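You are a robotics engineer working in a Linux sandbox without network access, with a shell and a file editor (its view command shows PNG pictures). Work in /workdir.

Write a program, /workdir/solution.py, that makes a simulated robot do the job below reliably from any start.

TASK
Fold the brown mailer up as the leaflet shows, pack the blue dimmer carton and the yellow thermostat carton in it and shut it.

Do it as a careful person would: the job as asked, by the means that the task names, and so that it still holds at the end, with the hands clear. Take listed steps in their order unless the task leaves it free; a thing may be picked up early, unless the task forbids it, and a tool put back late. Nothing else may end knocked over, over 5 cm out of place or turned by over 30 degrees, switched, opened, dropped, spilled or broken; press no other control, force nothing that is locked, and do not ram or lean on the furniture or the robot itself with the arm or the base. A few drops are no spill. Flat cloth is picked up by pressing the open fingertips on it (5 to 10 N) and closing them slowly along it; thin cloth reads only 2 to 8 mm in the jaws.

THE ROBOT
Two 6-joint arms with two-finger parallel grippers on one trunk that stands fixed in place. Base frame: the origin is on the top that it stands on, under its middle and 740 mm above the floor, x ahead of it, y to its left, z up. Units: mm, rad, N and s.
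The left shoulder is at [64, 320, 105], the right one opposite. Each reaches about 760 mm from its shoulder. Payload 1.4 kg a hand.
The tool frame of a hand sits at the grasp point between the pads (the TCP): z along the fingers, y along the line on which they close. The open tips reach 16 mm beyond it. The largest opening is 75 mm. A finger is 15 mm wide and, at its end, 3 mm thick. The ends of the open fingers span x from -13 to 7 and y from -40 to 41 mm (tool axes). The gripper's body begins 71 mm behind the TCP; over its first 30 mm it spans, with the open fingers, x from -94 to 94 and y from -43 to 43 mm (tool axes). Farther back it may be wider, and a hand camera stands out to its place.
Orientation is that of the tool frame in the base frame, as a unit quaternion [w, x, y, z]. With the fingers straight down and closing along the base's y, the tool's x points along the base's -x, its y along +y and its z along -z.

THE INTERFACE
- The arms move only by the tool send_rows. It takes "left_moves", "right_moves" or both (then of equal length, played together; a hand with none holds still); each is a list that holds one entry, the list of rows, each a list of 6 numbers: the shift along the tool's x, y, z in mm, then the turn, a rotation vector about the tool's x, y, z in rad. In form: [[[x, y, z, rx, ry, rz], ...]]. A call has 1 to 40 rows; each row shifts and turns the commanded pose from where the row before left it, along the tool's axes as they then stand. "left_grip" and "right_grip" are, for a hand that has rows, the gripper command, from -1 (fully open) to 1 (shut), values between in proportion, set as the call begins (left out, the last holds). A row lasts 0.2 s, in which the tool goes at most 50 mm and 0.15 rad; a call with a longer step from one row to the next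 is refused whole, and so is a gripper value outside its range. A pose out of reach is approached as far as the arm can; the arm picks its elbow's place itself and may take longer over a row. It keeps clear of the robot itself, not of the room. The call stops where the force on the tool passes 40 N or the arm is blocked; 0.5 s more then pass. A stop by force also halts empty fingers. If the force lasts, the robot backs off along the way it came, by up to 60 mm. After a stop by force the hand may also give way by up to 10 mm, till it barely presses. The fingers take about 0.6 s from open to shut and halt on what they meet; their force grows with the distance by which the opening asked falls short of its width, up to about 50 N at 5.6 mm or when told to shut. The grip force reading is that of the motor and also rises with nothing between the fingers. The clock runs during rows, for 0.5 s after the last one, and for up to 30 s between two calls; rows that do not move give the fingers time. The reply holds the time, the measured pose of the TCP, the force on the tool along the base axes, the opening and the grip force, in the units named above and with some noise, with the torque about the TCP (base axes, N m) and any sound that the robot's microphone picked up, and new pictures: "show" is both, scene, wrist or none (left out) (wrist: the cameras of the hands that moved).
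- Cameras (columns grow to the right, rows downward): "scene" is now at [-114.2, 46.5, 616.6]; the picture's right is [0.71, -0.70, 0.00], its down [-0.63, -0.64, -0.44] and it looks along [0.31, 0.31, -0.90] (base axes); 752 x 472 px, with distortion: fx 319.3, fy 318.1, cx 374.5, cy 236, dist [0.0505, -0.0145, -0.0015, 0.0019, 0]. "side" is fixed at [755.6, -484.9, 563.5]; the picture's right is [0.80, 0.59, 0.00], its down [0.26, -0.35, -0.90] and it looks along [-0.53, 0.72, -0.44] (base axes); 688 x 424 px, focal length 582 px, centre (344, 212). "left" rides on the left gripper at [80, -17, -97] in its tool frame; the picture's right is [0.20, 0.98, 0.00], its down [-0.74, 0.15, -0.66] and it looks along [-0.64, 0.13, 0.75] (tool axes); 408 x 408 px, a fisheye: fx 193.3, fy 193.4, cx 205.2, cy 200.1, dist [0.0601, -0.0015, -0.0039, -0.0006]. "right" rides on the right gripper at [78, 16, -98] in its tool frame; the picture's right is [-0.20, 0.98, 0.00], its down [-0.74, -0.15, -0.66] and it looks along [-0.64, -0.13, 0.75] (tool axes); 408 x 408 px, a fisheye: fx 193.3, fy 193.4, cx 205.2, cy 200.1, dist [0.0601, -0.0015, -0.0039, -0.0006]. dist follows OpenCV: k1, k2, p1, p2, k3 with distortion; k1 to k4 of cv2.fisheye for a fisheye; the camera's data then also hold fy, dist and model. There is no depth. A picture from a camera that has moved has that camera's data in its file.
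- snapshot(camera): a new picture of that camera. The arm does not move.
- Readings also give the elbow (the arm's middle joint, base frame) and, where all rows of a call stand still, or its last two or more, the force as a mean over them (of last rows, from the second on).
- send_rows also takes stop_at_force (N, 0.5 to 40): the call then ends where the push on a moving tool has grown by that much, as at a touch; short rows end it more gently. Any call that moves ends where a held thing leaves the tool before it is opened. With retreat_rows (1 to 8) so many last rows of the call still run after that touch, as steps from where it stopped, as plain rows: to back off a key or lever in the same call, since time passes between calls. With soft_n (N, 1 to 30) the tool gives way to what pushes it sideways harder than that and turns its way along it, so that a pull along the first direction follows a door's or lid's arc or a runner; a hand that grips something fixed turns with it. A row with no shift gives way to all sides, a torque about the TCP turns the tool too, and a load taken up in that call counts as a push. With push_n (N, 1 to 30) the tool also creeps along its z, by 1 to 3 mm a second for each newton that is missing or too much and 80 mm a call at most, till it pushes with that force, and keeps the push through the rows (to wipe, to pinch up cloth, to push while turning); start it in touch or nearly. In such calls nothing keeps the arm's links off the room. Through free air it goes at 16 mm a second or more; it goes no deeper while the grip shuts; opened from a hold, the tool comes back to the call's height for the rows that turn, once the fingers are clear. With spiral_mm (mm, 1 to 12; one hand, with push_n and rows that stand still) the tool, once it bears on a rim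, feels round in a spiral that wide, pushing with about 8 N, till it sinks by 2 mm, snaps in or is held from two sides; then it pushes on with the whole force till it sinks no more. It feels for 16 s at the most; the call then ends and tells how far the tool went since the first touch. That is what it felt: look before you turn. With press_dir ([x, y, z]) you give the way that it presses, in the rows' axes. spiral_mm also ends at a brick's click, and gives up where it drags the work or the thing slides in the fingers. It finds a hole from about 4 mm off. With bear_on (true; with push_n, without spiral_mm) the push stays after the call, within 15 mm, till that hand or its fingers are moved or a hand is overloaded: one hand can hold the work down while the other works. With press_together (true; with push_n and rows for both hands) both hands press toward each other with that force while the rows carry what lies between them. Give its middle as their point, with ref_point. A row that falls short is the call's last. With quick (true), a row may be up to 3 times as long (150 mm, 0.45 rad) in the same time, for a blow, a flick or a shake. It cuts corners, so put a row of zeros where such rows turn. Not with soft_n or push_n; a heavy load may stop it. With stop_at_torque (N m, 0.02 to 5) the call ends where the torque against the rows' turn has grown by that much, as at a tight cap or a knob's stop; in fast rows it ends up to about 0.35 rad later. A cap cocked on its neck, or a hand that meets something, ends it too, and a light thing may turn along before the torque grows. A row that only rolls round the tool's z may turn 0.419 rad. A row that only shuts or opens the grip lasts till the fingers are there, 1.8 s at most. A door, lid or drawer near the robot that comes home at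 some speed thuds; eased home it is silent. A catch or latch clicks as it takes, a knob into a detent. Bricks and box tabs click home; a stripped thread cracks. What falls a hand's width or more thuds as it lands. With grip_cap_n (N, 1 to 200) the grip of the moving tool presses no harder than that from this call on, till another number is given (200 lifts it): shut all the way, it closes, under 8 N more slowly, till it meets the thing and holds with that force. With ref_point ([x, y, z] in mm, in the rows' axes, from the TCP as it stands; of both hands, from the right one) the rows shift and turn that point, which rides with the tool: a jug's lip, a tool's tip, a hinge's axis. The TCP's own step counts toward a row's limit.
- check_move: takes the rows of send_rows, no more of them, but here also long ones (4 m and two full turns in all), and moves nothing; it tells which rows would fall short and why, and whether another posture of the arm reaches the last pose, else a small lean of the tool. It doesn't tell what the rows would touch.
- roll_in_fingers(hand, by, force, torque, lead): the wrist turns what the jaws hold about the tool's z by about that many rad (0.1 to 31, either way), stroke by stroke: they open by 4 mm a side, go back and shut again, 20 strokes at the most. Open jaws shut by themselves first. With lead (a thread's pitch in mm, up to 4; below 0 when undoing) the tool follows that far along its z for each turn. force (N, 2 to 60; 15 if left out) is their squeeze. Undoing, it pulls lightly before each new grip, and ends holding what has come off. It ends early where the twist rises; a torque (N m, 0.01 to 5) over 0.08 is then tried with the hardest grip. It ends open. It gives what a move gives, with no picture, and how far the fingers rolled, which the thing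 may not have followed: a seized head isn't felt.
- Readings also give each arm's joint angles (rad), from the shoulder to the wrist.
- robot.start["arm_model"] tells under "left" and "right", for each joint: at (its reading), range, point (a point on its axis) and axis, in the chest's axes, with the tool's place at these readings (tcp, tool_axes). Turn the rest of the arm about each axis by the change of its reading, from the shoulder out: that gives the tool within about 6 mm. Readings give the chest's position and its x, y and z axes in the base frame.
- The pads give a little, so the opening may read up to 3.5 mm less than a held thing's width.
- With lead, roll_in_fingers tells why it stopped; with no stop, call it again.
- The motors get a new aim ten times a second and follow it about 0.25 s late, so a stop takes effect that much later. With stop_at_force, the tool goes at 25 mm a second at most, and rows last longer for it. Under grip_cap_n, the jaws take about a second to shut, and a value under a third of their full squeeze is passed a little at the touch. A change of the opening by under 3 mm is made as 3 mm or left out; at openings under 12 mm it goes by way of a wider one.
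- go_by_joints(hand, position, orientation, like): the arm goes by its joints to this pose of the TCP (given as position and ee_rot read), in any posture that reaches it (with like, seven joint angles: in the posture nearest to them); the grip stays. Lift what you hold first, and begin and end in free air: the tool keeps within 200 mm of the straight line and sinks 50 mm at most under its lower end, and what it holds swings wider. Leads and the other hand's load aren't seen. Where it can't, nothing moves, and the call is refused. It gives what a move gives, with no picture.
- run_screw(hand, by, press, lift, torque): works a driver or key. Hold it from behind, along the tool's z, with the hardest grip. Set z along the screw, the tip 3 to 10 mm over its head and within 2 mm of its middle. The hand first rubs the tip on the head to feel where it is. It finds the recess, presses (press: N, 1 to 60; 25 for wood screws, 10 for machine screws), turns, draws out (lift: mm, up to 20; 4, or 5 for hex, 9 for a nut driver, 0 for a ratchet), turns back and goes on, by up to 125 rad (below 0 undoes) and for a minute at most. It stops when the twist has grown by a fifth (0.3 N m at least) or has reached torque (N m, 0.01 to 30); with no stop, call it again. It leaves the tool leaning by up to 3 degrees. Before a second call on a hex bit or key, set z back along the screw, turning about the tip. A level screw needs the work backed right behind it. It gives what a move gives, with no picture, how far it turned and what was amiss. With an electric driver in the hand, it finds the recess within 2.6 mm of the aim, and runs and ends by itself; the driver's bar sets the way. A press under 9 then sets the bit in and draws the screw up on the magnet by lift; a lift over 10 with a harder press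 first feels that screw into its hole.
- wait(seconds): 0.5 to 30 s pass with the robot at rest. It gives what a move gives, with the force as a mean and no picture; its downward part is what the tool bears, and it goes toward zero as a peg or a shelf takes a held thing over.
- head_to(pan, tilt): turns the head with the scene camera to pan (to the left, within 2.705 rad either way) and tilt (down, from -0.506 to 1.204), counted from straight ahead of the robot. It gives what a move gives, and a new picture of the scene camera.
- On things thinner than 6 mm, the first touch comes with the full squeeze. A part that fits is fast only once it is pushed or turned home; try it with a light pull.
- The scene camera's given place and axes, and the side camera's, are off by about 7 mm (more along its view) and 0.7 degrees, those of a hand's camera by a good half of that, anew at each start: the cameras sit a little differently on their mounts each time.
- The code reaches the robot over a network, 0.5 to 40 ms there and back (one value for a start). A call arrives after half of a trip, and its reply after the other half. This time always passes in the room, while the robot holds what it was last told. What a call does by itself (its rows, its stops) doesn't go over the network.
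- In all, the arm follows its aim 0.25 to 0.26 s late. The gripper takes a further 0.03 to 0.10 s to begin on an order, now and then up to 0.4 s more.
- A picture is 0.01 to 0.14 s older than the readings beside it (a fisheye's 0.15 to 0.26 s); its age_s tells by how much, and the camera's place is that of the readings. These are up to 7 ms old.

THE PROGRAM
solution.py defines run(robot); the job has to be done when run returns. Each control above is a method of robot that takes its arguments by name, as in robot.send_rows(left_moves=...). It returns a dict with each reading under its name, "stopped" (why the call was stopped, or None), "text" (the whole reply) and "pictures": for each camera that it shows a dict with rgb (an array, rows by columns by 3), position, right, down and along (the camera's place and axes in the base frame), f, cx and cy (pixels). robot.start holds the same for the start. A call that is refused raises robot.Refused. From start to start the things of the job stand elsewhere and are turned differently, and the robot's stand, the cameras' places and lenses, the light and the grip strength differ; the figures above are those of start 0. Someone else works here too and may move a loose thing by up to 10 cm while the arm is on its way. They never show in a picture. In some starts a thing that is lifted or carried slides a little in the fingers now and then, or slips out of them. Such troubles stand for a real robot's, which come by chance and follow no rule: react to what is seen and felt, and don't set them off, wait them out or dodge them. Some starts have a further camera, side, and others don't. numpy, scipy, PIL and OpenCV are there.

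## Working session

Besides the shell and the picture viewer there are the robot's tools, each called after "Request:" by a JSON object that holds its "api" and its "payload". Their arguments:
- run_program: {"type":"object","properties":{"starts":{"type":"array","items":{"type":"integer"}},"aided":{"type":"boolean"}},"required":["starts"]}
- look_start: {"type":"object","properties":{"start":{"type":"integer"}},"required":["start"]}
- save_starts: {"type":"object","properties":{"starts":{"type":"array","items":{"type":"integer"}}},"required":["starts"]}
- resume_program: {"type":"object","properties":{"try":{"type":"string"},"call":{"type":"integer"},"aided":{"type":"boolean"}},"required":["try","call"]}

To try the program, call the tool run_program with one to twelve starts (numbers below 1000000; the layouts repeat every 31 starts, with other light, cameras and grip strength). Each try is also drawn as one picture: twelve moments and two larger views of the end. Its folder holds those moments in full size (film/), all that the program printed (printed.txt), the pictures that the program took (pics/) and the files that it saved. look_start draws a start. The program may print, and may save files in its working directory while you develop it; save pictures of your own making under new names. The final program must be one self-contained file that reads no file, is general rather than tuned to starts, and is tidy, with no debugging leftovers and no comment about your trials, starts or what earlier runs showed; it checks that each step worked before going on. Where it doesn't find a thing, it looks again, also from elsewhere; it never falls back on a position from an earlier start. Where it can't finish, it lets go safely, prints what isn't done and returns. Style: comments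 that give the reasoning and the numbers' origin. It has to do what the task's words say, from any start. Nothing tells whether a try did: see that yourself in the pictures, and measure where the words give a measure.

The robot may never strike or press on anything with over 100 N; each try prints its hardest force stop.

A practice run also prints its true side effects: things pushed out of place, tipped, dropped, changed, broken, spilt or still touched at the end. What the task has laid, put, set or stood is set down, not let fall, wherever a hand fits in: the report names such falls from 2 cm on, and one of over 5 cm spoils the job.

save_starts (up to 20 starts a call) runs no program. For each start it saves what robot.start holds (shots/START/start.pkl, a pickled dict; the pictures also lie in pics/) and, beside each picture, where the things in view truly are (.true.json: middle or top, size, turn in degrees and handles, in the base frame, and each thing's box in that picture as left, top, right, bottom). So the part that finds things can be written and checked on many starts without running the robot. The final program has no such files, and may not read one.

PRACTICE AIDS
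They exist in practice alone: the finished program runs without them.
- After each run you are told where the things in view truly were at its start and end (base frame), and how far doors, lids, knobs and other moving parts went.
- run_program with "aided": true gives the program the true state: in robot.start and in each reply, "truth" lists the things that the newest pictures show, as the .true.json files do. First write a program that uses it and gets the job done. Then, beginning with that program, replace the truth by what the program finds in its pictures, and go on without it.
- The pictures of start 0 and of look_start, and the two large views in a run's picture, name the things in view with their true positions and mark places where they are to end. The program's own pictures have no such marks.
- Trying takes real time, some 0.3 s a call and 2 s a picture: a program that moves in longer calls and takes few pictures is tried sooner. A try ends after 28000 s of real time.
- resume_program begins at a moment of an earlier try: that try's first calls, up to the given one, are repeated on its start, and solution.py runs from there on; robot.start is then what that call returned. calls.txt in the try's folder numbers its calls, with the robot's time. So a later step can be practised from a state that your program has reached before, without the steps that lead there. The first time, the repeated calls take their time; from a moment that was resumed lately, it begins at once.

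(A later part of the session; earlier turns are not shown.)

Request:
{"api": "run_program", "payload": {"starts": [201,170,263,294,208,177,270,188,164,167,171,183], "aided": true}}

```text
start 201: the program ran to its end; ended at 1933 s after 785 calls; force stops 1, the hardest at 40 N; side effects: none; picture: runs/101_start201/film.png
truly, at the start (base frame, mm): brown mailer middle [178.0, -177.0, 2.0], turned 59.0 degrees; blue dimmer carton middle [385.0, 104.0, 19.0], turned -125.0 degrees; brown mailer inside top [175.0, -175.0, 3.0], turned 59.0 degrees; yellow thermostat carton middle [458.0, 52.0, 17.0], turned -125.0 degrees; order board middle [420.0, 79.0, 4.0], turned -125.0 degrees; brown mailer front wall middle [255.0, -224.0, 2.0], turned to 0.0 degrees (shut 90.0, open 0.0); brown mailer right front ear middle [315.0, -125.0, 2.0], turned to -0.0 degrees (shut 90.0, open 0.0); brown mailer left front ear middle [194.0, -323.0, 2.0], turned to -0.0 degrees (shut 90.0, open 0.0); brown mailer right inner wall middle [279.0, -12.0, 2.0], turned to 0.0 degrees (shut 90.0, open 0.0); brown mailer right outer wall middle [243.0, -71.0, 2.0], turned to -0.0 degrees (shut 90.0, open 0.0); brown mailer left outer wall middle [113.0, -284.0, 2.0], turned to -0.0 degrees (shut 90.0, open 0.0); brown mailer right wall top middle [261.0, -41.0, 2.0], turned to 0.0 degrees (shut 90.0, open 0.0); brown mailer left wall top middle [95.0, -314.0, 2.0], turned to 0.0 degrees (shut 90.0, open 0.0); brown mailer left inner wall middle [77.0, -343.0, 2.0], turned to 0.0 degrees (shut 90.0, open 0.0); brown mailer back wall middle [101.0, -130.0, 2.0], turned to -0.0 degrees (shut 90.0, open 0.0); brown mailer right back ear middle [163.0, -32.0, 2.0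], turned to 0.0 degrees (shut 90.0, open 0.0)
truly, at the end (base frame, mm): brown mailer middle [260.0, -30.0, 2.0], turned -87.0 degrees; blue dimmer carton middle [261.0, -59.0, 14.0], turned -177.0 degrees; brown mailer inside top [264.0, -29.0, 3.0], turned -87.0 degrees; yellow thermostat carton middle [255.0, 6.0, 12.0], turned -176.0 degrees; brown mailer right wall top middle [264.0, -120.0, 65.0], turned to 86.5 degrees (shut 90.0, open 0.0); brown mailer right front ear middle [231.0, -121.0, 32.0], turned to 89.5 degrees (shut 90.0, open 0.0); brown mailer right outer wall middle [264.0, -123.0, 33.0], turned to 89.6 degrees (shut 90.0, open 0.0); brown mailer right inner wall middle [264.0, -116.0, 34.0], turned to 92.9 degrees (shut 90.0, open 0.0); brown mailer right back ear middle [296.0, -118.0, 31.0], turned to 89.5 degrees (shut 90.0, open 0.0); brown mailer right lid wing middle [264.0, -106.0, 39.0], turned to 103.1 degrees (shut 90.0, open 0.0); brown mailer left wall top middle [255.0, 60.0, 65.0], turned to 86.6 degrees (shut 90.0, open 0.0); brown mailer left outer wall middle [255.0, 64.0, 33.0], turned to 89.6 degrees (shut 90.0, open 0.0); brown mailer left front ear middle [222.0, 59.0, 32.0], turned to 89.5 degrees (shut 90.0, open 0.0); brown mailer left back ear middle [287.0, 62.0, 31.0], turned to 89.5 degrees (shut 90.0, open 0.0); brown mailer left inner wall middle [255.0, 57.0, 34.0], turned to 92.7 degrees (shut 90.0, open 0.0); brown mailer left lid wing middle [256.0, 48.0, 39.0], turned to 101.0 degrees (shut 90.0, open 0.0)
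truly, parts that move: brown mailer front wall turns from 90 (shut) to 0 (open) degrees: 0 at the start, 0 to 138.1 on the way, 89.4 at the end; brown mailer right front ear turns from 90 (shut) to 0 (open) degrees: -0 at the start, -6.7 to 148.3 on the way, 89.5 at the end; brown mailer left front ear turns from 90 (shut) to 0 (open) degrees: -0 at the start, -6.7 to 148.5 on the way, 89.5 at the end; brown mailer right inner wall turns from 90 (shut) to 0 (open) degrees: 0 at the start, 0 to 105.4 on the way, 92.9 at the end; brown mailer right outer wall turns from 90 (shut) to 0 (open) degrees: -0 at the start, -0.1 to 90.4 on the way, 89.6 at the end; brown mailer left outer wall turns from 90 (shut) to 0 (open) degrees: -0 at the start, -0.1 to 90.4 on the way, 89.6 at the end; brown mailer right wall top turns from 90 (shut) to 0 (open) degrees: 0 at the start, -0.3 to 123.6 on the way, 86.5 at the end; brown mailer left wall top turns from 90 (shut) to 0 (open) degrees: 0 at the start, 0 to 137.1 on the way, 86.6 at the end
The mailer is folded, packed and shut.

start 170: the program ran to its end; ended at 2022 s after 811 calls; force stops 0; side effects: goods board was pushed out of place; picture: runs/101_start170/film.png
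truly, at the start (base frame, mm): brown mailer middle [178.0, -177.0, 2.0], turned 59.0 degrees; blue dimmer carton middle [385.0, 104.0, 19.0], turned -125.0 degrees; brown mailer inside top [175.0, -175.0, 3.0], turned 59.0 degrees; yellow thermostat carton middle [458.0, 52.0, 17.0], turned -125.0 degrees; order board middle [420.0, 79.0, 4.0], turned -125.0 degrees; brown mailer front wall middle [255.0, -224.0, 2.0], turned to 0.0 degrees (shut 90.0, open 0.0); brown mailer right front ear middle [315.0, -125.0, 2.0], turned to -0.0 degrees (shut 90.0, open 0.0); brown mailer left front ear middle [194.0, -323.0, 2.0], turned to -0.0 degrees (shut 90.0, open 0.0); brown mailer right inner wall middle [279.0, -12.0, 2.0], turned to 0.0 degrees (shut 90.0, open 0.0); brown mailer right outer wall middle [243.0, -71.0, 2.0], turned to -0.0 degrees (shut 90.0, open 0.0); brown mailer left outer wall middle [113.0, -284.0, 2.0], turned to -0.0 degrees (shut 90.0, open 0.0); brown mailer right wall top middle [261.0, -41.0, 2.0], turned to 0.0 degrees (shut 90.0, open 0.0); brown mailer left wall top middle [95.0, -314.0, 2.0], turned to 0.0 degrees (shut 90.0, open 0.0); brown mailer left inner wall middle [77.0, -343.0, 2.0], turned to 0.0 degrees (shut 90.0, open 0.0); brown mailer back wall middle [101.0, -130.0, 2.0], turned to -0.0 degrees (shut 90.0, open 0.0); brown mailer right back ear middle [163.0, -32.0, 2.0], turned to 0.0 degrees (shut 90.0, open 0.0)
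truly, at the end (base frame, mm): brown mailer middle [356.0, -4.0, 2.0], turned -106.0 degrees; blue dimmer carton middle [347.0, -35.0, 14.0], turned 164.0 degrees; brown mailer inside top [360.0, -5.0, 3.0], turned -106.0 degrees; yellow thermostat carton middle [364.0, 30.0, 12.0], turned 166.0 degrees; brown mailer right wall top middle [332.0, -91.0, 65.0], turned to 84.9 degrees (shut 90.0, open 0.0); brown mailer right outer wall middle [331.0, -94.0, 33.0], turned to 89.6 degrees (shut 90.0, open 0.0); brown mailer right front ear middle [300.0, -82.0, 32.0], turned to 89.5 degrees (shut 90.0, open 0.0); brown mailer right inner wall middle [333.0, -87.0, 34.0], turned to 94.4 degrees (shut 90.0, open 0.0); brown mailer right back ear middle [364.0, -100.0, 32.0], turned to 89.5 degrees (shut 90.0, open 0.0); brown mailer right lid wing middle [372.0, -88.0, 123.0], turned to 103.4 degrees (shut 90.0, open 0.0); brown mailer left front ear middle [349.0, 92.0, 32.0], turned to 89.5 degrees (shut 90.0, open 0.0); brown mailer left wall top middle [381.0, 83.0, 65.0], turned to 81.6 degrees (shut 90.0, open 0.0); brown mailer left outer wall middle [381.0, 86.0, 33.0], turned to 89.6 degrees (shut 90.0, open 0.0); brown mailer left inner wall middle [379.0, 79.0, 35.0], turned to 97.7 degrees (shut 90.0, open 0.0); order board middle [466.0, 144.0, 4.0], turned -142.0 degrees; brown mailer left back ear middle [412.0, 74.0, 32.0], turned to 89.5 degrees (shut 90.0, open 0.0)
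truly, parts that move: brown mailer front wall turns from 90 (shut) to 0 (open) degrees: 0 at the start, 0 to 137.3 on the way, 89.5 at the end; brown mailer right front ear turns from 90 (shut) to 0 (open) degrees: -0 at the start, -5.1 to 147 on the way, 89.5 at the end; brown mailer left front ear turns from 90 (shut) to 0 (open) degrees: -0 at the start, -5.1 to 148.2 on the way, 89.5 at the end; brown mailer right inner wall turns from 90 (shut) to 0 (open) degrees: 0 at the start, -1.3 to 106.2 on the way, 94.4 at the end; brown mailer right outer wall turns from 90 (shut) to 0 (open) degrees: -0 at the start, -0.1 to 90.4 on the way, 89.6 at the end; brown mailer left outer wall turns from 90 (shut) to 0 (open) degrees: -0 at the start, -0.1 to 90.4 on the way, 89.6 at the end; brown mailer right wall top turns from 90 (shut) to 0 (open) degrees: 0 at the start, -0.1 to 124.8 on the way, 84.9 at the end; brown mailer left wall top turns from 90 (shut) to 0 (open) degrees: 0 at the start, 0 to 125.6 on the way, 81.6 at the end
Not done: fold the wings and the tuck; lower the lid; tuck the lid in; press the lid shut

start 263: the program ran to its end; ended at 1538 s after 611 calls; force stops 0; side effects: none; picture: runs/101_start263/film.png
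truly, at the start (base frame, mm): brown mailer middle [178.0, -177.0, 2.0], turned 59.0 degrees; blue dimmer carton middle [385.0, 104.0, 19.0], turned -125.0 degrees; brown mailer inside top [175.0, -175.0, 3.0], turned 59.0 degrees; yellow thermostat carton middle [458.0, 52.0, 17.0], turned -125.0 degrees; order board middle [420.0, 79.0, 4.0], turned -125.0 degrees; brown mailer front wall middle [255.0, -224.0, 2.0], turned to 0.0 degrees (shut 90.0, open 0.0); brown mailer right front ear middle [315.0, -125.0, 2.0], turned to -0.0 degrees (shut 90.0, open 0.0); brown mailer left front ear middle [194.0, -323.0, 2.0], turned to -0.0 degrees (shut 90.0, open 0.0); brown mailer right inner wall middle [279.0, -12.0, 2.0], turned to 0.0 degrees (shut 90.0, open 0.0); brown mailer right outer wall middle [243.0, -71.0, 2.0], turned to -0.0 degrees (shut 90.0, open 0.0); brown mailer left outer wall middle [113.0, -284.0, 2.0], turned to -0.0 degrees (shut 90.0, open 0.0); brown mailer right wall top middle [261.0, -41.0, 2.0], turned to 0.0 degrees (shut 90.0, open 0.0); brown mailer left wall top middle [95.0, -314.0, 2.0], turned to 0.0 degrees (shut 90.0, open 0.0); brown mailer left inner wall middle [77.0, -343.0, 2.0], turned to 0.0 degrees (shut 90.0, open 0.0); brown mailer back wall middle [101.0, -130.0, 2.0], turned to -0.0 degrees (shut 90.0, open 0.0); brown mailer right back ear middle [163.0, -32.0, 2.0], turned to 0.0 degrees (shut 90.0, open 0.0)
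truly, at the end (base frame, mm): brown mailer middle [238.0, 7.0, 2.0], turned -89.0 degrees; blue dimmer carton middle [242.0, -23.0, 14.0], turned -179.0 degrees; brown mailer inside top [242.0, 7.0, 3.0], turned -89.0 degrees; yellow thermostat carton middle [237.0, 43.0, 12.0], turned 179.0 degrees; brown mailer left wall top middle [237.0, 97.0, 65.0], turned to 82.8 degrees (shut 90.0, open 0.0); brown mailer left outer wall middle [237.0, 100.0, 33.0], turned to 89.6 degrees (shut 90.0, open 0.0); brown mailer left front ear middle [204.0, 97.0, 32.0], turned to 89.5 degrees (shut 90.0, open 0.0); brown mailer left back ear middle [269.0, 97.0, 31.0], turned to 89.5 degrees (shut 90.0, open 0.0); brown mailer left inner wall middle [237.0, 93.0, 34.0], turned to 96.5 degrees (shut 90.0, open 0.0); brown mailer left lid wing middle [238.0, 84.0, 39.0], turned to 101.0 degrees (shut 90.0, open 0.0); brown mailer right wall top middle [239.0, -83.0, 65.0], turned to 84.6 degrees (shut 90.0, open 0.0); brown mailer right outer wall middle [239.0, -87.0, 33.0], turned to 89.6 degrees (shut 90.0, open 0.0); brown mailer right front ear middle [206.0, -84.0, 32.0], turned to 89.5 degrees (shut 90.0, open 0.0); brown mailer right inner wall middle [239.0, -80.0, 34.0], turned to 94.7 degrees (shut 90.0, open 0.0); brown mailer right lid wing middle [239.0, -70.0, 39.0], turned to 103.1 degrees (shut 90.0, open 0.0); order board middle [422.0, 82.0, 4.0], turned -125.0 degrees
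truly, parts that move: brown mailer front wall turns from 90 (shut) to 0 (open) degrees: 0 at the start, 0 to 147.3 on the way, 89.3 at the end; brown mailer right front ear turns from 90 (shut) to 0 (open) degrees: -0 at the start, -52 to 150 on the way, 89.5 at the end; brown mailer left front ear turns from 90 (shut) to 0 (open) degrees: -0 at the start, -28.8 to 155.3 on the way, 89.5 at the end; brown mailer right inner wall turns from 90 (shut) to 0 (open) degrees: 0 at the start, -0.7 to 103.4 on the way, 94.7 at the end; brown mailer right outer wall turns from 90 (shut) to 0 (open) degrees: -0 at the start, -0.1 to 89.8 on the way, 89.6 at the end; brown mailer left outer wall turns from 90 (shut) to 0 (open) degrees: -0 at the start, -0.1 to 90.4 on the way, 89.6 at the end; brown mailer right wall top turns from 90 (shut) to 0 (open) degrees: 0 at the start, -0.1 to 121.2 on the way, 84.6 at the end; brown mailer left wall top turns from 90 (shut) to 0 (open) degrees: 0 at the start, -0.2 to 130.1 on the way, 82.8 at the end
The mailer is folded, packed and shut.

start 294: the program ran to its end; ended at 1566 s after 621 calls; force stops 0; side effects: none; picture: runs/101_start294/film.png
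truly, at the start (base frame, mm): brown mailer middle [178.0, -177.0, 2.0], turned 59.0 degrees; blue dimmer carton middle [385.0, 104.0, 19.0], turned -125.0 degrees; brown mailer inside top [175.0, -175.0, 3.0], turned 59.0 degrees; yellow thermostat carton middle [458.0, 52.0, 17.0], turned -125.0 degrees; order board middle [420.0, 79.0, 4.0], turned -125.0 degrees; brown mailer front wall middle [255.0, -224.0, 2.0], turned to 0.0 degrees (shut 90.0, open 0.0); brown mailer right front ear middle [315.0, -125.0, 2.0], turned to -0.0 degrees (shut 90.0, open 0.0); brown mailer left front ear middle [194.0, -323.0, 2.0], turned to -0.0 degrees (shut 90.0, open 0.0); brown mailer right inner wall middle [279.0, -12.0, 2.0], turned to 0.0 degrees (shut 90.0, open 0.0); brown mailer right outer wall middle [243.0, -71.0, 2.0], turned to -0.0 degrees (shut 90.0, open 0.0); brown mailer left outer wall middle [113.0, -284.0, 2.0], turned to -0.0 degrees (shut 90.0, open 0.0); brown mailer right wall top middle [261.0, -41.0, 2.0], turned to 0.0 degrees (shut 90.0, open 0.0); brown mailer left wall top middle [95.0, -314.0, 2.0], turned to 0.0 degrees (shut 90.0, open 0.0); brown mailer left inner wall middle [77.0, -343.0, 2.0], turned to 0.0 degrees (shut 90.0, open 0.0); brown mailer back wall middle [101.0, -130.0, 2.0], turned to -0.0 degrees (shut 90.0, open 0.0); brown mailer right back ear middle [163.0, -32.0, 2.0], turned to 0.0 degrees (shut 90.0, open 0.0)
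truly, at the end (base frame, mm): brown mailer middle [234.0, 3.0, 2.0], turned -89.0 degrees; blue dimmer carton middle [247.0, -20.0, 14.0], turned -177.0 degrees; brown mailer inside top [238.0, 4.0, 3.0], turned -89.0 degrees; yellow thermostat carton middle [234.0, 38.0, 12.0], turned -178.0 degrees; brown mailer left wall top middle [232.0, 94.0, 65.0], turned to 86.8 degrees (shut 90.0, open 0.0); brown mailer left outer wall middle [232.0, 97.0, 33.0], turned to 89.6 degrees (shut 90.0, open 0.0); brown mailer left back ear middle [265.0, 94.0, 31.0], turned to 89.5 degrees (shut 90.0, open 0.0); brown mailer left front ear middle [199.0, 93.0, 32.0], turned to 89.5 degrees (shut 90.0, open 0.0); brown mailer right wall top middle [236.0, -87.0, 65.0], turned to 84.4 degrees (shut 90.0, open 0.0); brown mailer left inner wall middle [232.0, 90.0, 34.0], turned to 92.5 degrees (shut 90.0, open 0.0); brown mailer right outer wall middle [236.0, -90.0, 33.0], turned to 89.6 degrees (shut 90.0, open 0.0); brown mailer left lid wing middle [234.0, 81.0, 39.0], turned to 100.8 degrees (shut 90.0, open 0.0); brown mailer right front ear middle [203.0, -87.0, 32.0], turned to 89.5 degrees (shut 90.0, open 0.0); brown mailer right back ear middle [268.0, -86.0, 31.0], turned to 89.5 degrees (shut 90.0, open 0.0); brown mailer right inner wall middle [236.0, -83.0, 34.0], turned to 94.9 degrees (shut 90.0, open 0.0); brown mailer right lid wing middle [237.0, -73.0, 39.0], turned to 103.1 degrees (shut 90.0, open 0.0)
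truly, parts that move: brown mailer front wall turns from 90 (shut) to 0 (open) degrees: 0 at the start, 0 to 145.6 on the way, 89.3 at the end; brown mailer right front ear turns from 90 (shut) to 0 (open) degrees: -0 at the start, -25.5 to 149.2 on the way, 89.5 at the end; brown mailer left front ear turns from 90 (shut) to 0 (open) degrees: -0 at the start, -25.5 to 148.9 on the way, 89.5 at the end; brown mailer right inner wall turns from 90 (shut) to 0 (open) degrees: 0 at the start, -1.1 to 104.2 on the way, 94.9 at the end; brown mailer right outer wall turns from 90 (shut) to 0 (open) degrees: -0 at the start, -0.1 to 90.4 on the way, 89.6 at the end; brown mailer left outer wall turns from 90 (shut) to 0 (open) degrees: -0 at the start, -0.1 to 90.4 on the way, 89.6 at the end; brown mailer right wall top turns from 90 (shut) to 0 (open) degrees: 0 at the start, -0.1 to 124.4 on the way, 84.4 at the end; brown mailer left wall top turns from 90 (shut) to 0 (open) degrees: 0 at the start, 0 to 136.4 on the way, 86.8 at the end
The mailer is folded, packed and shut.

start 208: the program ran to its end; ended at 1411 s after 598 calls; force stops 0; side effects: none; picture: runs/101_start208/film.png
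truly, at the start (base frame, mm): brown mailer middle [154.0, 117.0, 2.0], turned -105.0 degrees; blue dimmer carton middle [244.0, -169.0, 19.0], turned -150.0 degrees; brown mailer inside top [158.0, 116.0, 3.0], turned -105.0 degrees; yellow thermostat carton middle [290.0, -246.0, 17.0], turned -150.0 degrees; brown mailer left lid wing middle [355.0, 173.0, 2.0], turned to 0.0 degrees (shut 90.0, open 0.0); order board middle [266.0, -206.0, 4.0], turned -150.0 degrees; brown mailer left back ear middle [270.0, 207.0, 2.0], turned to 0.0 degrees (shut 90.0, open 0.0); brown mailer left inner wall middle [204.0, 305.0, 2.0], turned to 0.0 degrees (shut 90.0, open 0.0); brown mailer left wall top middle [195.0, 272.0, 2.0], turned to 0.0 degrees (shut 90.0, open 0.0); mailer leaflet middle [569.0, 110.0, 133.0], turned -108.0 degrees; brown mailer left outer wall middle [186.0, 238.0, 2.0], turned to -0.0 degrees (shut 90.0, open 0.0); brown mailer lid middle [327.0, 71.0, 2.0], turned to -0.0 degrees (shut 90.0, open 0.0); brown mailer tuck flap middle [409.0, 49.0, 2.0], turned to -0.0 degrees (shut 90.0, open 0.0); brown mailer back wall middle [241.0, 94.0, 2.0], turned to -0.0 degrees (shut 90.0, open 0.0); brown mailer right lid wing middle [301.0, -31.0, 2.0], turned to 0.0 degrees (shut 90.0, open 0.0); brown mailer left front ear middle [97.0, 253.0, 2.0], turned to -0.0 degrees (shut 90.0, open 0.0)
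truly, at the end (base frame, mm): brown mailer middle [315.0, 37.0, 2.0], turned -88.0 degrees; blue dimmer carton middle [321.0, 9.0, 14.0], turned -178.0 degrees; brown mailer inside top [319.0, 37.0, 3.0], turned -88.0 degrees; yellow thermostat carton middle [321.0, 74.0, 12.0], turned -179.0 degrees; order board middle [271.0, -204.0, 4.0], turned -149.0 degrees; brown mailer right wall top middle [318.0, -54.0, 65.0], turned to 88.4 degrees (shut 90.0, open 0.0); brown mailer right outer wall middle [319.0, -57.0, 33.0], turned to 89.6 degrees (shut 90.0, open 0.0); brown mailer right front ear middle [285.0, -55.0, 32.0], turned to 89.5 degrees (shut 90.0, open 0.0); brown mailer right inner wall middle [318.0, -50.0, 34.0], turned to 91.0 degrees (shut 90.0, open 0.0); brown mailer left wall top middle [312.0, 127.0, 65.0], turned to 84.2 degrees (shut 90.0, open 0.0); brown mailer right back ear middle [351.0, -52.0, 31.0], turned to 89.5 degrees (shut 90.0, open 0.0); brown mailer left front ear middle [279.0, 125.0, 32.0], turned to 89.5 degrees (shut 90.0, open 0.0); brown mailer left outer wall middle [312.0, 130.0, 33.0], turned to 89.6 degrees (shut 90.0, open 0.0); brown mailer right lid wing middle [319.0, -40.0, 39.0], turned to 103.0 degrees (shut 90.0, open 0.0); brown mailer left inner wall middle [312.0, 123.0, 34.0], turned to 95.1 degrees (shut 90.0, open 0.0); brown mailer left lid wing middle [313.0, 114.0, 39.0], turned to 100.9 degrees (shut 90.0, open 0.0)
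truly, parts that move: brown mailer left lid wing turns from 90 (shut) to 0 (open) degrees: 0 at the start, -4.5 to 172 on the way, 100.9 at the end; brown mailer left back ear turns from 90 (shut) to 0 (open) degrees: 0 at the start, -63.3 to 141.8 on the way, 89.5 at the end; brown mailer left inner wall turns from 90 (shut) to 0 (open) degrees: 0 at the start, 0 to 110.1 on the way, 95.1 at the end; brown mailer left wall top turns from 90 (shut) to 0 (open) degrees: 0 at the start, -0.7 to 124 on the way, 84.2 at the end; brown mailer left outer wall turns from 90 (shut) to 0 (open) degrees: -0 at the start, -0.1 to 90.4 on the way, 89.6 at the end; brown mailer lid turns from 90 (shut) to 0 (open) degrees: -0 at the start, -8.4 to 91.3 on the way, 91.2 at the end; brown mailer tuck flap turns from 90 (shut) to 0 (open) degrees: -0 at the start, -2.2 to 121.6 on the way, 88.3 at the end; brown mailer back wall turns from 90 (shut) to 0 (open) degrees: -0 at the start, -0.1 to 158.7 on the way, 91.1 at the end
The mailer is folded, packed and shut.

start 177: the program ran to its end; ended at 1466 s after 638 calls; force stops 0; side effects: none; picture: runs/101_start177/film.png
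truly, at the start (base frame, mm): brown mailer middle [154.0, 117.0, 2.0], turned -105.0 degrees; blue dimmer carton middle [244.0, -169.0, 19.0], turned -150.0 degrees; brown mailer inside top [158.0, 116.0, 3.0], turned -105.0 degrees; yellow thermostat carton middle [290.0, -246.0, 17.0], turned -150.0 degrees; brown mailer left lid wing middle [355.0, 173.0, 2.0], turned to 0.0 degrees (shut 90.0, open 0.0); order board middle [266.0, -206.0, 4.0], turned -150.0 degrees; brown mailer left back ear middle [270.0, 207.0, 2.0], turned to 0.0 degrees (shut 90.0, open 0.0); brown mailer left inner wall middle [204.0, 305.0, 2.0], turned to 0.0 degrees (shut 90.0, open 0.0); brown mailer left wall top middle [195.0, 272.0, 2.0], turned to 0.0 degrees (shut 90.0, open 0.0); mailer leaflet middle [569.0, 110.0, 133.0], turned -108.0 degrees; brown mailer left outer wall middle [186.0, 238.0, 2.0], turned to -0.0 degrees (shut 90.0, open 0.0); brown mailer lid middle [327.0, 71.0, 2.0], turned to -0.0 degrees (shut 90.0, open 0.0); brown mailer tuck flap middle [409.0, 49.0, 2.0], turned to -0.0 degrees (shut 90.0, open 0.0); brown mailer back wall middle [241.0, 94.0, 2.0], turned to -0.0 degrees (shut 90.0, open 0.0); brown mailer right lid wing middle [301.0, -31.0, 2.0], turned to 0.0 degrees (shut 90.0, open 0.0); brown mailer left front ear middle [97.0, 253.0, 2.0], turned to -0.0 degrees (shut 90.0, open 0.0)
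truly, at the end (base frame, mm): brown mailer middle [314.0, 57.0, 2.0], turned -80.0 degrees; blue dimmer carton middle [323.0, 32.0, 14.0], turned -170.0 degrees; brown mailer inside top [318.0, 58.0, 3.0], turned -80.0 degrees; yellow thermostat carton middle [313.0, 96.0, 12.0], turned -170.0 degrees; order board middle [272.0, -204.0, 4.0], turned -149.0 degrees; brown mailer left wall top middle [298.0, 146.0, 65.0], turned to 84.1 degrees (shut 90.0, open 0.0); brown mailer left outer wall middle [297.0, 149.0, 33.0], turned to 89.6 degrees (shut 90.0, open 0.0); brown mailer left front ear middle [265.0, 140.0, 32.0], turned to 89.5 degrees (shut 90.0, open 0.0); brown mailer left inner wall middle [299.0, 142.0, 34.0], turned to 95.3 degrees (shut 90.0, open 0.0); brown mailer left back ear middle [330.0, 152.0, 31.0], turned to 89.5 degrees (shut 90.0, open 0.0); brown mailer left lid wing middle [301.0, 134.0, 39.0], turned to 100.8 degrees (shut 90.0, open 0.0); brown mailer right wall top middle [329.0, -32.0, 65.0], turned to 82.4 degrees (shut 90.0, open 0.0); brown mailer right front ear middle [297.0, -37.0, 32.0], turned to 89.5 degrees (shut 90.0, open 0.0); brown mailer right outer wall middle [330.0, -35.0, 33.0], turned to 89.6 degrees (shut 90.0, open 0.0); brown mailer right inner wall middle [329.0, -28.0, 34.0], turned to 96.9 degrees (shut 90.0, open 0.0); brown mailer right back ear middle [361.0, -26.0, 31.0], turned to 89.5 degrees (shut 90.0, open 0.0)
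truly, parts that move: brown mailer left lid wing turns from 90 (shut) to 0 (open) degrees: 0 at the start, -3.5 to 172 on the way, 100.8 at the end; brown mailer left back ear turns from 90 (shut) to 0 (open) degrees: 0 at the start, -50.7 to 141.5 on the way, 89.5 at the end; brown mailer left inner wall turns from 90 (shut) to 0 (open) degrees: 0 at the start, 0 to 109 on the way, 95.3 at the end; brown mailer left wall top turns from 90 (shut) to 0 (open) degrees: 0 at the start, -0.7 to 119.7 on the way, 84.1 at the end; brown mailer left outer wall turns from 90 (shut) to 0 (open) degrees: -0 at the start, -0.1 to 90.4 on the way, 89.6 at the end; brown mailer lid turns from 90 (shut) to 0 (open) degrees: -0 at the start, -4 to 91.3 on the way, 91.3 at the end; brown mailer tuck flap turns from 90 (shut) to 0 (open) degrees: -0 at the start, -0.9 to 122.5 on the way, 88.3 at the end; brown mailer back wall turns from 90 (shut) to 0 (open) degrees: -0 at the start, -0 to 154.8 on the way, 91 at the end
The mailer is folded, packed and shut.

start 270: the program ran to its end; ended at 1435 s after 610 calls; force stops 0; side effects: none; picture: runs/101_start270/film.png
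truly, at the start (base frame, mm): brown mailer middle [154.0, 117.0, 2.0], turned -105.0 degrees; blue dimmer carton middle [244.0, -169.0, 19.0], turned -150.0 degrees; brown mailer inside top [158.0, 116.0, 3.0], turned -105.0 degrees; yellow thermostat carton middle [290.0, -246.0, 17.0], turned -150.0 degrees; brown mailer left lid wing middle [355.0, 173.0, 2.0], turned to 0.0 degrees (shut 90.0, open 0.0); order board middle [266.0, -206.0, 4.0], turned -150.0 degrees; brown mailer left back ear middle [270.0, 207.0, 2.0], turned to 0.0 degrees (shut 90.0, open 0.0); brown mailer left inner wall middle [204.0, 305.0, 2.0], turned to 0.0 degrees (shut 90.0, open 0.0); brown mailer left wall top middle [195.0, 272.0, 2.0], turned to 0.0 degrees (shut 90.0, open 0.0); mailer leaflet middle [569.0, 110.0, 133.0], turned -108.0 degrees; brown mailer left outer wall middle [186.0, 238.0, 2.0], turned to -0.0 degrees (shut 90.0, open 0.0); brown mailer lid middle [327.0, 71.0, 2.0], turned to -0.0 degrees (shut 90.0, open 0.0); brown mailer tuck flap middle [409.0, 49.0, 2.0], turned to -0.0 degrees (shut 90.0, open 0.0); brown mailer back wall middle [241.0, 94.0, 2.0], turned to -0.0 degrees (shut 90.0, open 0.0); brown mailer right lid wing middle [301.0, -31.0, 2.0], turned to 0.0 degrees (shut 90.0, open 0.0); brown mailer left front ear middle [97.0, 253.0, 2.0], turned to -0.0 degrees (shut 90.0, open 0.0)
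truly, at the end (base frame, mm): brown mailer middle [315.0, 33.0, 2.0], turned -88.0 degrees; blue dimmer carton middle [320.0, 2.0, 14.0], turned 179.0 degrees; brown mailer inside top [319.0, 33.0, 3.0], turned -88.0 degrees; yellow thermostat carton middle [321.0, 68.0, 12.0], turned 176.0 degrees; order board middle [271.0, -203.0, 4.0], turned -150.0 degrees; brown mailer right wall top middle [318.0, -57.0, 65.0], turned to 83.5 degrees (shut 90.0, open 0.0); brown mailer right outer wall middle [318.0, -61.0, 33.0], turned to 89.6 degrees (shut 90.0, open 0.0); brown mailer right front ear middle [285.0, -59.0, 32.0], turned to 89.5 degrees (shut 90.0, open 0.0); brown mailer right inner wall middle [318.0, -54.0, 34.0], turned to 95.8 degrees (shut 90.0, open 0.0); brown mailer right back ear middle [350.0, -56.0, 31.0], turned to 89.5 degrees (shut 90.0, open 0.0); brown mailer right lid wing middle [318.0, -44.0, 39.0], turned to 103.1 degrees (shut 90.0, open 0.0); brown mailer left wall top middle [311.0, 123.0, 65.0], turned to 87.1 degrees (shut 90.0, open 0.0); brown mailer left front ear middle [278.0, 121.0, 32.0], turned to 89.5 degrees (shut 90.0, open 0.0); brown mailer left outer wall middle [311.0, 126.0, 33.0], turned to 89.6 degrees (shut 90.0, open 0.0); brown mailer left inner wall middle [311.0, 119.0, 34.0], turned to 92.3 degrees (shut 90.0, open 0.0); brown mailer left back ear middle [343.0, 124.0, 31.0], turned to 89.5 degrees (shut 90.0, open 0.0)
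truly, parts that move: brown mailer left lid wing turns from 90 (shut) to 0 (open) degrees: 0 at the start, -3.3 to 172 on the way, 100.9 at the end; brown mailer left back ear turns from 90 (shut) to 0 (open) degrees: 0 at the start, -62.2 to 141.4 on the way, 89.5 at the end; brown mailer left inner wall turns from 90 (shut) to 0 (open) degrees: 0 at the start, 0 to 109.6 on the way, 92.3 at the end; brown mailer left wall top turns from 90 (shut) to 0 (open) degrees: 0 at the start, -0.8 to 118.4 on the way, 87.1 at the end; brown mailer left outer wall turns from 90 (shut) to 0 (open) degrees: -0 at the start, -0.1 to 90.4 on the way, 89.6 at the end; brown mailer lid turns from 90 (shut) to 0 (open) degrees: -0 at the start, -8.1 to 91.2 on the way, 91.2 at the end; brown mailer tuck flap turns from 90 (shut) to 0 (open) degrees: -0 at the start, -1.9 to 121.3 on the way, 88.4 at the end; brown mailer back wall turns from 90 (shut) to 0 (open) degrees: -0 at the start, -0 to 158.3 on the way, 91.1 at the end
The mailer is folded, packed and shut.

start 188: the program ran to its end; ended at 1507 s after 627 calls; force stops 0; side effects: none; picture: runs/101_start188/film.png
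truly, at the start (base frame, mm): brown mailer middle [145.0, -9.0, 2.0], turned -97.0 degrees; blue dimmer carton middle [310.0, -353.0, 19.0], turned 162.0 degrees; brown mailer inside top [149.0, -9.0, 3.0], turned -97.0 degrees; yellow thermostat carton middle [282.0, -438.0, 17.0], turned 162.0 degrees; order board middle [297.0, -394.0, 4.0], turned 162.0 degrees; brown mailer left lid wing middle [336.0, 75.0, 2.0], turned to 0.0 degrees (shut 90.0, open 0.0); brown mailer left back ear middle [247.0, 96.0, 2.0], turned to 0.0 degrees (shut 90.0, open 0.0); brown mailer left inner wall middle [168.0, 184.0, 2.0], turned to 0.0 degrees (shut 90.0, open 0.0); brown mailer left wall top middle [164.0, 150.0, 2.0], turned to 0.0 degrees (shut 90.0, open 0.0); brown mailer left outer wall middle [160.0, 115.0, 2.0], turned to -0.0 degrees (shut 90.0, open 0.0); mailer leaflet middle [540.0, -6.0, 133.0], turned -98.0 degrees; brown mailer lid middle [324.0, -30.0, 2.0], turned to -0.0 degrees (shut 90.0, open 0.0); brown mailer tuck flap middle [408.0, -39.0, 2.0], turned to -0.0 degrees (shut 90.0, open 0.0); brown mailer right inner wall middle [123.0, -202.0, 2.0], turned to 0.0 degrees (shut 90.0, open 0.0); brown mailer back wall middle [235.0, -19.0, 2.0], turned to -0.0 degrees (shut 90.0, open 0.0); brown mailer left front ear middle [70.0, 117.0, 2.0], turned to -0.0 degrees (shut 90.0, open 0.0)
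truly, at the end (base frame, mm): brown mailer middle [314.0, 20.0, 2.0], turned -87.0 degrees; blue dimmer carton middle [323.0, -7.0, 14.0], turned -178.0 degrees; brown mailer inside top [318.0, 20.0, 3.0], turned -87.0 degrees; yellow thermostat carton middle [318.0, 57.0, 12.0], turned -178.0 degrees; order board middle [307.0, -400.0, 4.0], turned 162.0 degrees; brown mailer left wall top middle [310.0, 110.0, 65.0], turned to 81.6 degrees (shut 90.0, open 0.0); brown mailer left front ear middle [276.0, 108.0, 32.0], turned to 89.5 degrees (shut 90.0, open 0.0); brown mailer left outer wall middle [309.0, 113.0, 33.0], turned to 89.6 degrees (shut 90.0, open 0.0); brown mailer left inner wall middle [310.0, 106.0, 35.0], turned to 97.6 degrees (shut 90.0, open 0.0); brown mailer left back ear middle [342.0, 111.0, 31.0], turned to 89.5 degrees (shut 90.0, open 0.0); brown mailer left lid wing middle [311.0, 97.0, 39.0], turned to 100.8 degrees (shut 90.0, open 0.0); brown mailer right front ear middle [284.0, -72.0, 32.0], turned to 89.5 degrees (shut 90.0, open 0.0); brown mailer right wall top middle [318.0, -70.0, 65.0], turned to 82.2 degrees (shut 90.0, open 0.0); brown mailer right outer wall middle [318.0, -74.0, 33.0], turned to 89.6 degrees (shut 90.0, open 0.0); brown mailer right inner wall middle [317.0, -67.0, 34.0], turned to 97.1 degrees (shut 90.0, open 0.0); brown mailer right lid wing middle [317.0, -57.0, 39.0], turned to 103.0 degrees (shut 90.0, open 0.0)
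truly, parts that move: brown mailer left lid wing turns from 90 (shut) to 0 (open) degrees: 0 at the start, -0.7 to 172 on the way, 100.8 at the end; brown mailer left back ear turns from 90 (shut) to 0 (open) degrees: 0 at the start, -69.9 to 146.9 on the way, 89.5 at the end; brown mailer left inner wall turns from 90 (shut) to 0 (open) degrees: 0 at the start, -0.8 to 105.4 on the way, 97.6 at the end; brown mailer left wall top turns from 90 (shut) to 0 (open) degrees: 0 at the start, -0.5 to 128.8 on the way, 81.6 at the end; brown mailer left outer wall turns from 90 (shut) to 0 (open) degrees: -0 at the start, -0.1 to 90.4 on the way, 89.6 at the end; brown mailer lid turns from 90 (shut) to 0 (open) degrees: -0 at the start, -8.6 to 91.2 on the way, 91.1 at the end; brown mailer tuck flap turns from 90 (shut) to 0 (open) degrees: -0 at the start, -2.2 to 123.5 on the way, 88.5 at the end; brown mailer right inner wall turns from 90 (shut) to 0 (open) degrees: 0 at the start, -0.2 to 110.2 on the way, 97.1 at the end
The mailer is folded, packed and shut.

start 164: the program ran to its end; ended at 1259 s after 525 calls; force stops 0; side effects: none; picture: runs/101_start164/film.png
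truly, at the start (base frame, mm): brown mailer middle [236.0, 184.0, 2.0], turned 98.0 degrees; blue dimmer carton middle [89.0, 546.0, 19.0], turned -162.0 degrees; brown mailer inside top [232.0, 183.0, 3.0], turned 98.0 degrees; yellow thermostat carton middle [116.0, 460.0, 17.0], turned -162.0 degrees; brown mailer right front ear middle [307.0, 312.0, 2.0], turned to -0.0 degrees (shut 90.0, open 0.0); brown mailer front wall middle [326.0, 197.0, 2.0], turned to 0.0 degrees (shut 90.0, open 0.0); brown mailer right outer wall middle [218.0, 307.0, 2.0], turned to -0.0 degrees (shut 90.0, open 0.0); brown mailer right wall top middle [213.0, 342.0, 2.0], turned to 0.0 degrees (shut 90.0, open 0.0); brown mailer right inner wall middle [208.0, 376.0, 2.0], turned to 0.0 degrees (shut 90.0, open 0.0); brown mailer left front ear middle [342.0, 82.0, 2.0], turned to -0.0 degrees (shut 90.0, open 0.0); brown mailer right back ear middle [131.0, 285.0, 2.0], turned to 0.0 degrees (shut 90.0, open 0.0); brown mailer left outer wall middle [255.0, 60.0, 2.0], turned to -0.0 degrees (shut 90.0, open 0.0); brown mailer back wall middle [147.0, 170.0, 2.0], turned to -0.0 degrees (shut 90.0, open 0.0); brown mailer left wall top middle [260.0, 26.0, 2.0], turned to 0.0 degrees (shut 90.0, open 0.0); brown mailer left inner wall middle [265.0, -8.0, 2.0], turned to 0.0 degrees (shut 90.0, open 0.0); brown mailer left back ear middle [165.0, 56.0, 2.0], turned to 0.0 degrees (shut 90.0, open 0.0)
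truly, at the end (base frame, mm): brown mailer middle [347.0, 13.0, 2.0], turned -89.0 degrees; blue dimmer carton middle [348.0, -15.0, 14.0], turned -180.0 degrees; brown mailer inside top [351.0, 13.0, 3.0], turned -89.0 degrees; yellow thermostat carton middle [347.0, 51.0, 12.0], turned -176.0 degrees; order board middle [104.0, 514.0, 4.0], turned -162.0 degrees; brown mailer left front ear middle [313.0, 103.0, 32.0], turned to 89.5 degrees (shut 90.0, open 0.0); brown mailer left wall top middle [346.0, 103.0, 65.0], turned to 83.1 degrees (shut 90.0, open 0.0); brown mailer left outer wall middle [346.0, 107.0, 33.0], turned to 89.6 degrees (shut 90.0, open 0.0); brown mailer left inner wall middle [346.0, 99.0, 34.0], turned to 96.2 degrees (shut 90.0, open 0.0); brown mailer left lid wing middle [347.0, 91.0, 39.0], turned to 101.1 degrees (shut 90.0, open 0.0); brown mailer left back ear middle [378.0, 104.0, 31.0], turned to 89.5 degrees (shut 90.0, open 0.0); brown mailer right front ear middle [315.0, -78.0, 32.0], turned to 89.5 degrees (shut 90.0, open 0.0); brown mailer right wall top middle [348.0, -77.0, 65.0], turned to 87.8 degrees (shut 90.0, open 0.0); brown mailer right outer wall middle [348.0, -80.0, 33.0], turned to 89.6 degrees (shut 90.0, open 0.0); brown mailer right inner wall middle [348.0, -73.0, 34.0], turned to 91.6 degrees (shut 90.0, open 0.0); brown mailer right lid wing middle [349.0, -64.0, 39.0], turned to 103.1 degrees (shut 90.0, open 0.0)
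truly, parts that move: brown mailer right front ear turns from 90 (shut) to 0 (open) degrees: -0 at the start, -72.7 to 150.2 on the way, 89.5 at the end; brown mailer front wall turns from 90 (shut) to 0 (open) degrees: 0 at the start, 0 to 159.4 on the way, 89.3 at the end; brown mailer right outer wall turns from 90 (shut) to 0 (open) degrees: -0 at the start, -0.1 to 90.4 on the way, 89.6 at the end; brown mailer right wall top turns from 90 (shut) to 0 (open) degrees: 0 at the start, -2.3 to 122 on the way, 87.8 at the end; brown mailer right inner wall turns from 90 (shut) to 0 (open) degrees: 0 at the start, 0 to 108.4 on the way, 91.6 at the end; brown mailer left front ear turns from 90 (shut) to 0 (open) degrees: -0 at the start, -70.7 to 151.9 on the way, 89.5 at the end; brown mailer right back ear turns from 90 (shut) to 0 (open) degrees: 0 at the start, -73.7 to 143.4 on the way, 89.5 at the end; brown mailer left outer wall turns from 90 (shut) to 0 (open) degrees: -0 at the start, -0.1 to 90.2 on the way, 89.6 at the end
The mailer is folded, packed and shut.

start 167: the program ran to its end; ended at 1330 s after 551 calls; force stops 1, the hardest at 40 N; side effects: none; picture: runs/101_start167/film.png
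truly, at the start (base frame, mm): brown mailer middle [190.0, -124.0, 2.0], turned 121.0 degrees; blue dimmer carton middle [252.0, 165.0, 19.0], turned 22.0 degrees; brown mailer inside top [187.0, -126.0, 3.0], turned 121.0 degrees; yellow thermostat carton middle [218.0, 248.0, 17.0], turned 22.0 degrees; brown mailer left inner wall middle [290.0, -291.0, 2.0], turned to 0.0 degrees (shut 90.0, open 0.0); brown mailer left wall top middle [272.0, -262.0, 2.0], turned to 0.0 degrees (shut 90.0, open 0.0); brown mailer left front ear middle [326.0, -178.0, 2.0], turned to -0.0 degrees (shut 90.0, open 0.0); brown mailer left outer wall middle [254.0, -232.0, 2.0], turned to -0.0 degrees (shut 90.0, open 0.0); order board middle [236.0, 205.0, 4.0], turned 22.0 degrees; brown mailer left back ear middle [173.0, -270.0, 2.0], turned to 0.0 degrees (shut 90.0, open 0.0); brown mailer front wall middle [268.0, -78.0, 2.0], turned to 0.0 degrees (shut 90.0, open 0.0); brown mailer left lid wing middle [90.0, -307.0, 2.0], turned to 0.0 degrees (shut 90.0, open 0.0); brown mailer back wall middle [112.0, -171.0, 2.0], turned to -0.0 degrees (shut 90.0, open 0.0); brown mailer right front ear middle [207.0, 21.0, 2.0], turned to -0.0 degrees (shut 90.0, open 0.0); brown mailer lid middle [36.0, -217.0, 2.0], turned to -0.0 degrees (shut 90.0, open 0.0); brown mailer right outer wall middle [126.0, -17.0, 2.0], turned to -0.0 degrees (shut 90.0, open 0.0)
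truly, at the end (base frame, mm): brown mailer middle [303.0, -5.0, 2.0], turned -87.0 degrees; blue dimmer carton middle [308.0, -35.0, 14.0], turned 2.0 degrees; brown mailer inside top [307.0, -5.0, 3.0], turned -87.0 degrees; yellow thermostat carton middle [307.0, 30.0, 12.0], turned 1.0 degrees; order board middle [238.0, 205.0, 4.0], turned 22.0 degrees; brown mailer right front ear middle [274.0, -96.0, 32.0], turned to 89.5 degrees (shut 90.0, open 0.0); brown mailer right wall top middle [307.0, -95.0, 65.0], turned to 82.0 degrees (shut 90.0, open 0.0); brown mailer right outer wall middle [307.0, -98.0, 33.0], turned to 89.6 degrees (shut 90.0, open 0.0); brown mailer right inner wall middle [306.0, -91.0, 34.0], turned to 97.3 degrees (shut 90.0, open 0.0); brown mailer left wall top middle [299.0, 85.0, 64.0], turned to 92.8 degrees (shut 90.0, open 0.0); brown mailer left front ear middle [266.0, 84.0, 32.0], turned to 89.5 degrees (shut 90.0, open 0.0); brown mailer left outer wall middle [298.0, 89.0, 33.0], turned to 89.6 degrees (shut 90.0, open 0.0); brown mailer right lid wing middle [307.0, -81.0, 39.0], turned to 102.9 degrees (shut 90.0, open 0.0); brown mailer right back ear middle [339.0, -93.0, 31.0], turned to 89.5 degrees (shut 90.0, open 0.0); brown mailer left inner wall middle [299.0, 81.0, 33.0], turned to 86.5 degrees (shut 90.0, open 0.0); brown mailer left back ear middle [331.0, 87.0, 31.0], turned to 89.5 degrees (shut 90.0, open 0.0)
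truly, parts that move: brown mailer left inner wall turns from 90 (shut) to 0 (open) degrees: 0 at the start, 0 to 103.1 on the way, 86.5 at the end; brown mailer left wall top turns from 90 (shut) to 0 (open) degrees: 0 at the start, -0.3 to 115.3 on the way, 92.8 at the end; brown mailer left front ear turns from 90 (shut) to 0 (open) degrees: -0 at the start, -67.7 to 151.1 on the way, 89.5 at the end; brown mailer left outer wall turns from 90 (shut) to 0 (open) degrees: -0 at the start, -0.1 to 90.4 on the way, 89.6 at the end; brown mailer left back ear turns from 90 (shut) to 0 (open) degrees: 0 at the start, -74.3 to 143.9 on the way, 89.5 at the end; brown mailer front wall turns from 90 (shut) to 0 (open) degrees: 0 at the start, 0 to 159.3 on the way, 89.4 at the end; brown mailer left lid wing turns from 90 (shut) to 0 (open) degrees: 0 at the start, -1.5 to 172 on the way, 100.9 at the end; brown mailer back wall turns from 90 (shut) to 0 (open) degrees: -0 at the start, -0 to 161.4 on the way, 91 at the end
The mailer is folded, packed and shut.

start 171: the program ran to its end; ended at 1187 s after 494 calls; force stops 0; side effects: none; picture: runs/101_start171/film.png
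truly, at the start (base frame, mm): brown mailer middle [268.0, 198.0, 2.0], turned 60.0 degrees; blue dimmer carton middle [99.0, 649.0, 19.0], turned -142.0 degrees; brown mailer inside top [264.0, 200.0, 3.0], turned 60.0 degrees; yellow thermostat carton middle [155.0, 578.0, 17.0], turned -142.0 degrees; brown mailer right front ear middle [403.0, 254.0, 2.0], turned to -0.0 degrees (shut 90.0, open 0.0); brown mailer right wall top middle [348.0, 337.0, 2.0], turned to 0.0 degrees (shut 90.0, open 0.0); brown mailer right outer wall middle [330.0, 306.0, 2.0], turned to -0.0 degrees (shut 90.0, open 0.0); brown mailer right inner wall middle [365.0, 366.0, 2.0], turned to 0.0 degrees (shut 90.0, open 0.0); brown mailer front wall middle [346.0, 153.0, 2.0], turned to 0.0 degrees (shut 90.0, open 0.0); brown mailer right back ear middle [248.0, 343.0, 2.0], turned to 0.0 degrees (shut 90.0, open 0.0); brown mailer back wall middle [189.0, 243.0, 2.0], turned to -0.0 degrees (shut 90.0, open 0.0); brown mailer right lid wing middle [164.0, 379.0, 2.0], turned to 0.0 degrees (shut 90.0, open 0.0); brown mailer left front ear middle [287.0, 53.0, 2.0], turned to -0.0 degrees (shut 90.0, open 0.0); brown mailer left outer wall middle [205.0, 90.0, 2.0], turned to -0.0 degrees (shut 90.0, open 0.0); brown mailer lid middle [112.0, 288.0, 2.0], turned to -0.0 degrees (shut 90.0, open 0.0); brown mailer left back ear middle [133.0, 142.0, 2.0], turned to 0.0 degrees (shut 90.0, open 0.0)
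truly, at the end (base frame, mm): brown mailer middle [353.0, -4.0, 2.0], turned -88.0 degrees; blue dimmer carton middle [354.0, -33.0, 14.0], turned -179.0 degrees; yellow thermostat carton middle [356.0, 32.0, 12.0], turned -179.0 degrees; order board middle [126.0, 623.0, 4.0], turned -142.0 degrees; brown mailer right wall top middle [356.0, -94.0, 65.0], turned to 83.7 degrees (shut 90.0, open 0.0); brown mailer right outer wall middle [356.0, -98.0, 33.0], turned to 89.6 degrees (shut 90.0, open 0.0); brown mailer left front ear middle [317.0, 85.0, 32.0], turned to 89.5 degrees (shut 90.0, open 0.0); brown mailer left wall top middle [350.0, 86.0, 65.0], turned to 83.1 degrees (shut 90.0, open 0.0); brown mailer right inner wall middle [356.0, -91.0, 34.0], turned to 95.6 degrees (shut 90.0, open 0.0); brown mailer left outer wall middle [350.0, 89.0, 33.0], turned to 89.6 degrees (shut 90.0, open 0.0); brown mailer right lid wing middle [356.0, -81.0, 39.0], turned to 103.0 degrees (shut 90.0, open 0.0); brown mailer left inner wall middle [350.0, 82.0, 34.0], turned to 96.2 degrees (shut 90.0, open 0.0); brown mailer right back ear middle [388.0, -93.0, 31.0], turned to 89.5 degrees (shut 90.0, open 0.0); brown mailer left lid wing middle [351.0, 73.0, 39.0], turned to 101.0 degrees (shut 90.0, open 0.0); brown mailer left back ear middle [382.0, 87.0, 31.0], turned to 89.5 degrees (shut 90.0, open 0.0); mailer leaflet middle [-158.0, 314.0, 133.0], turned 79.0 degrees
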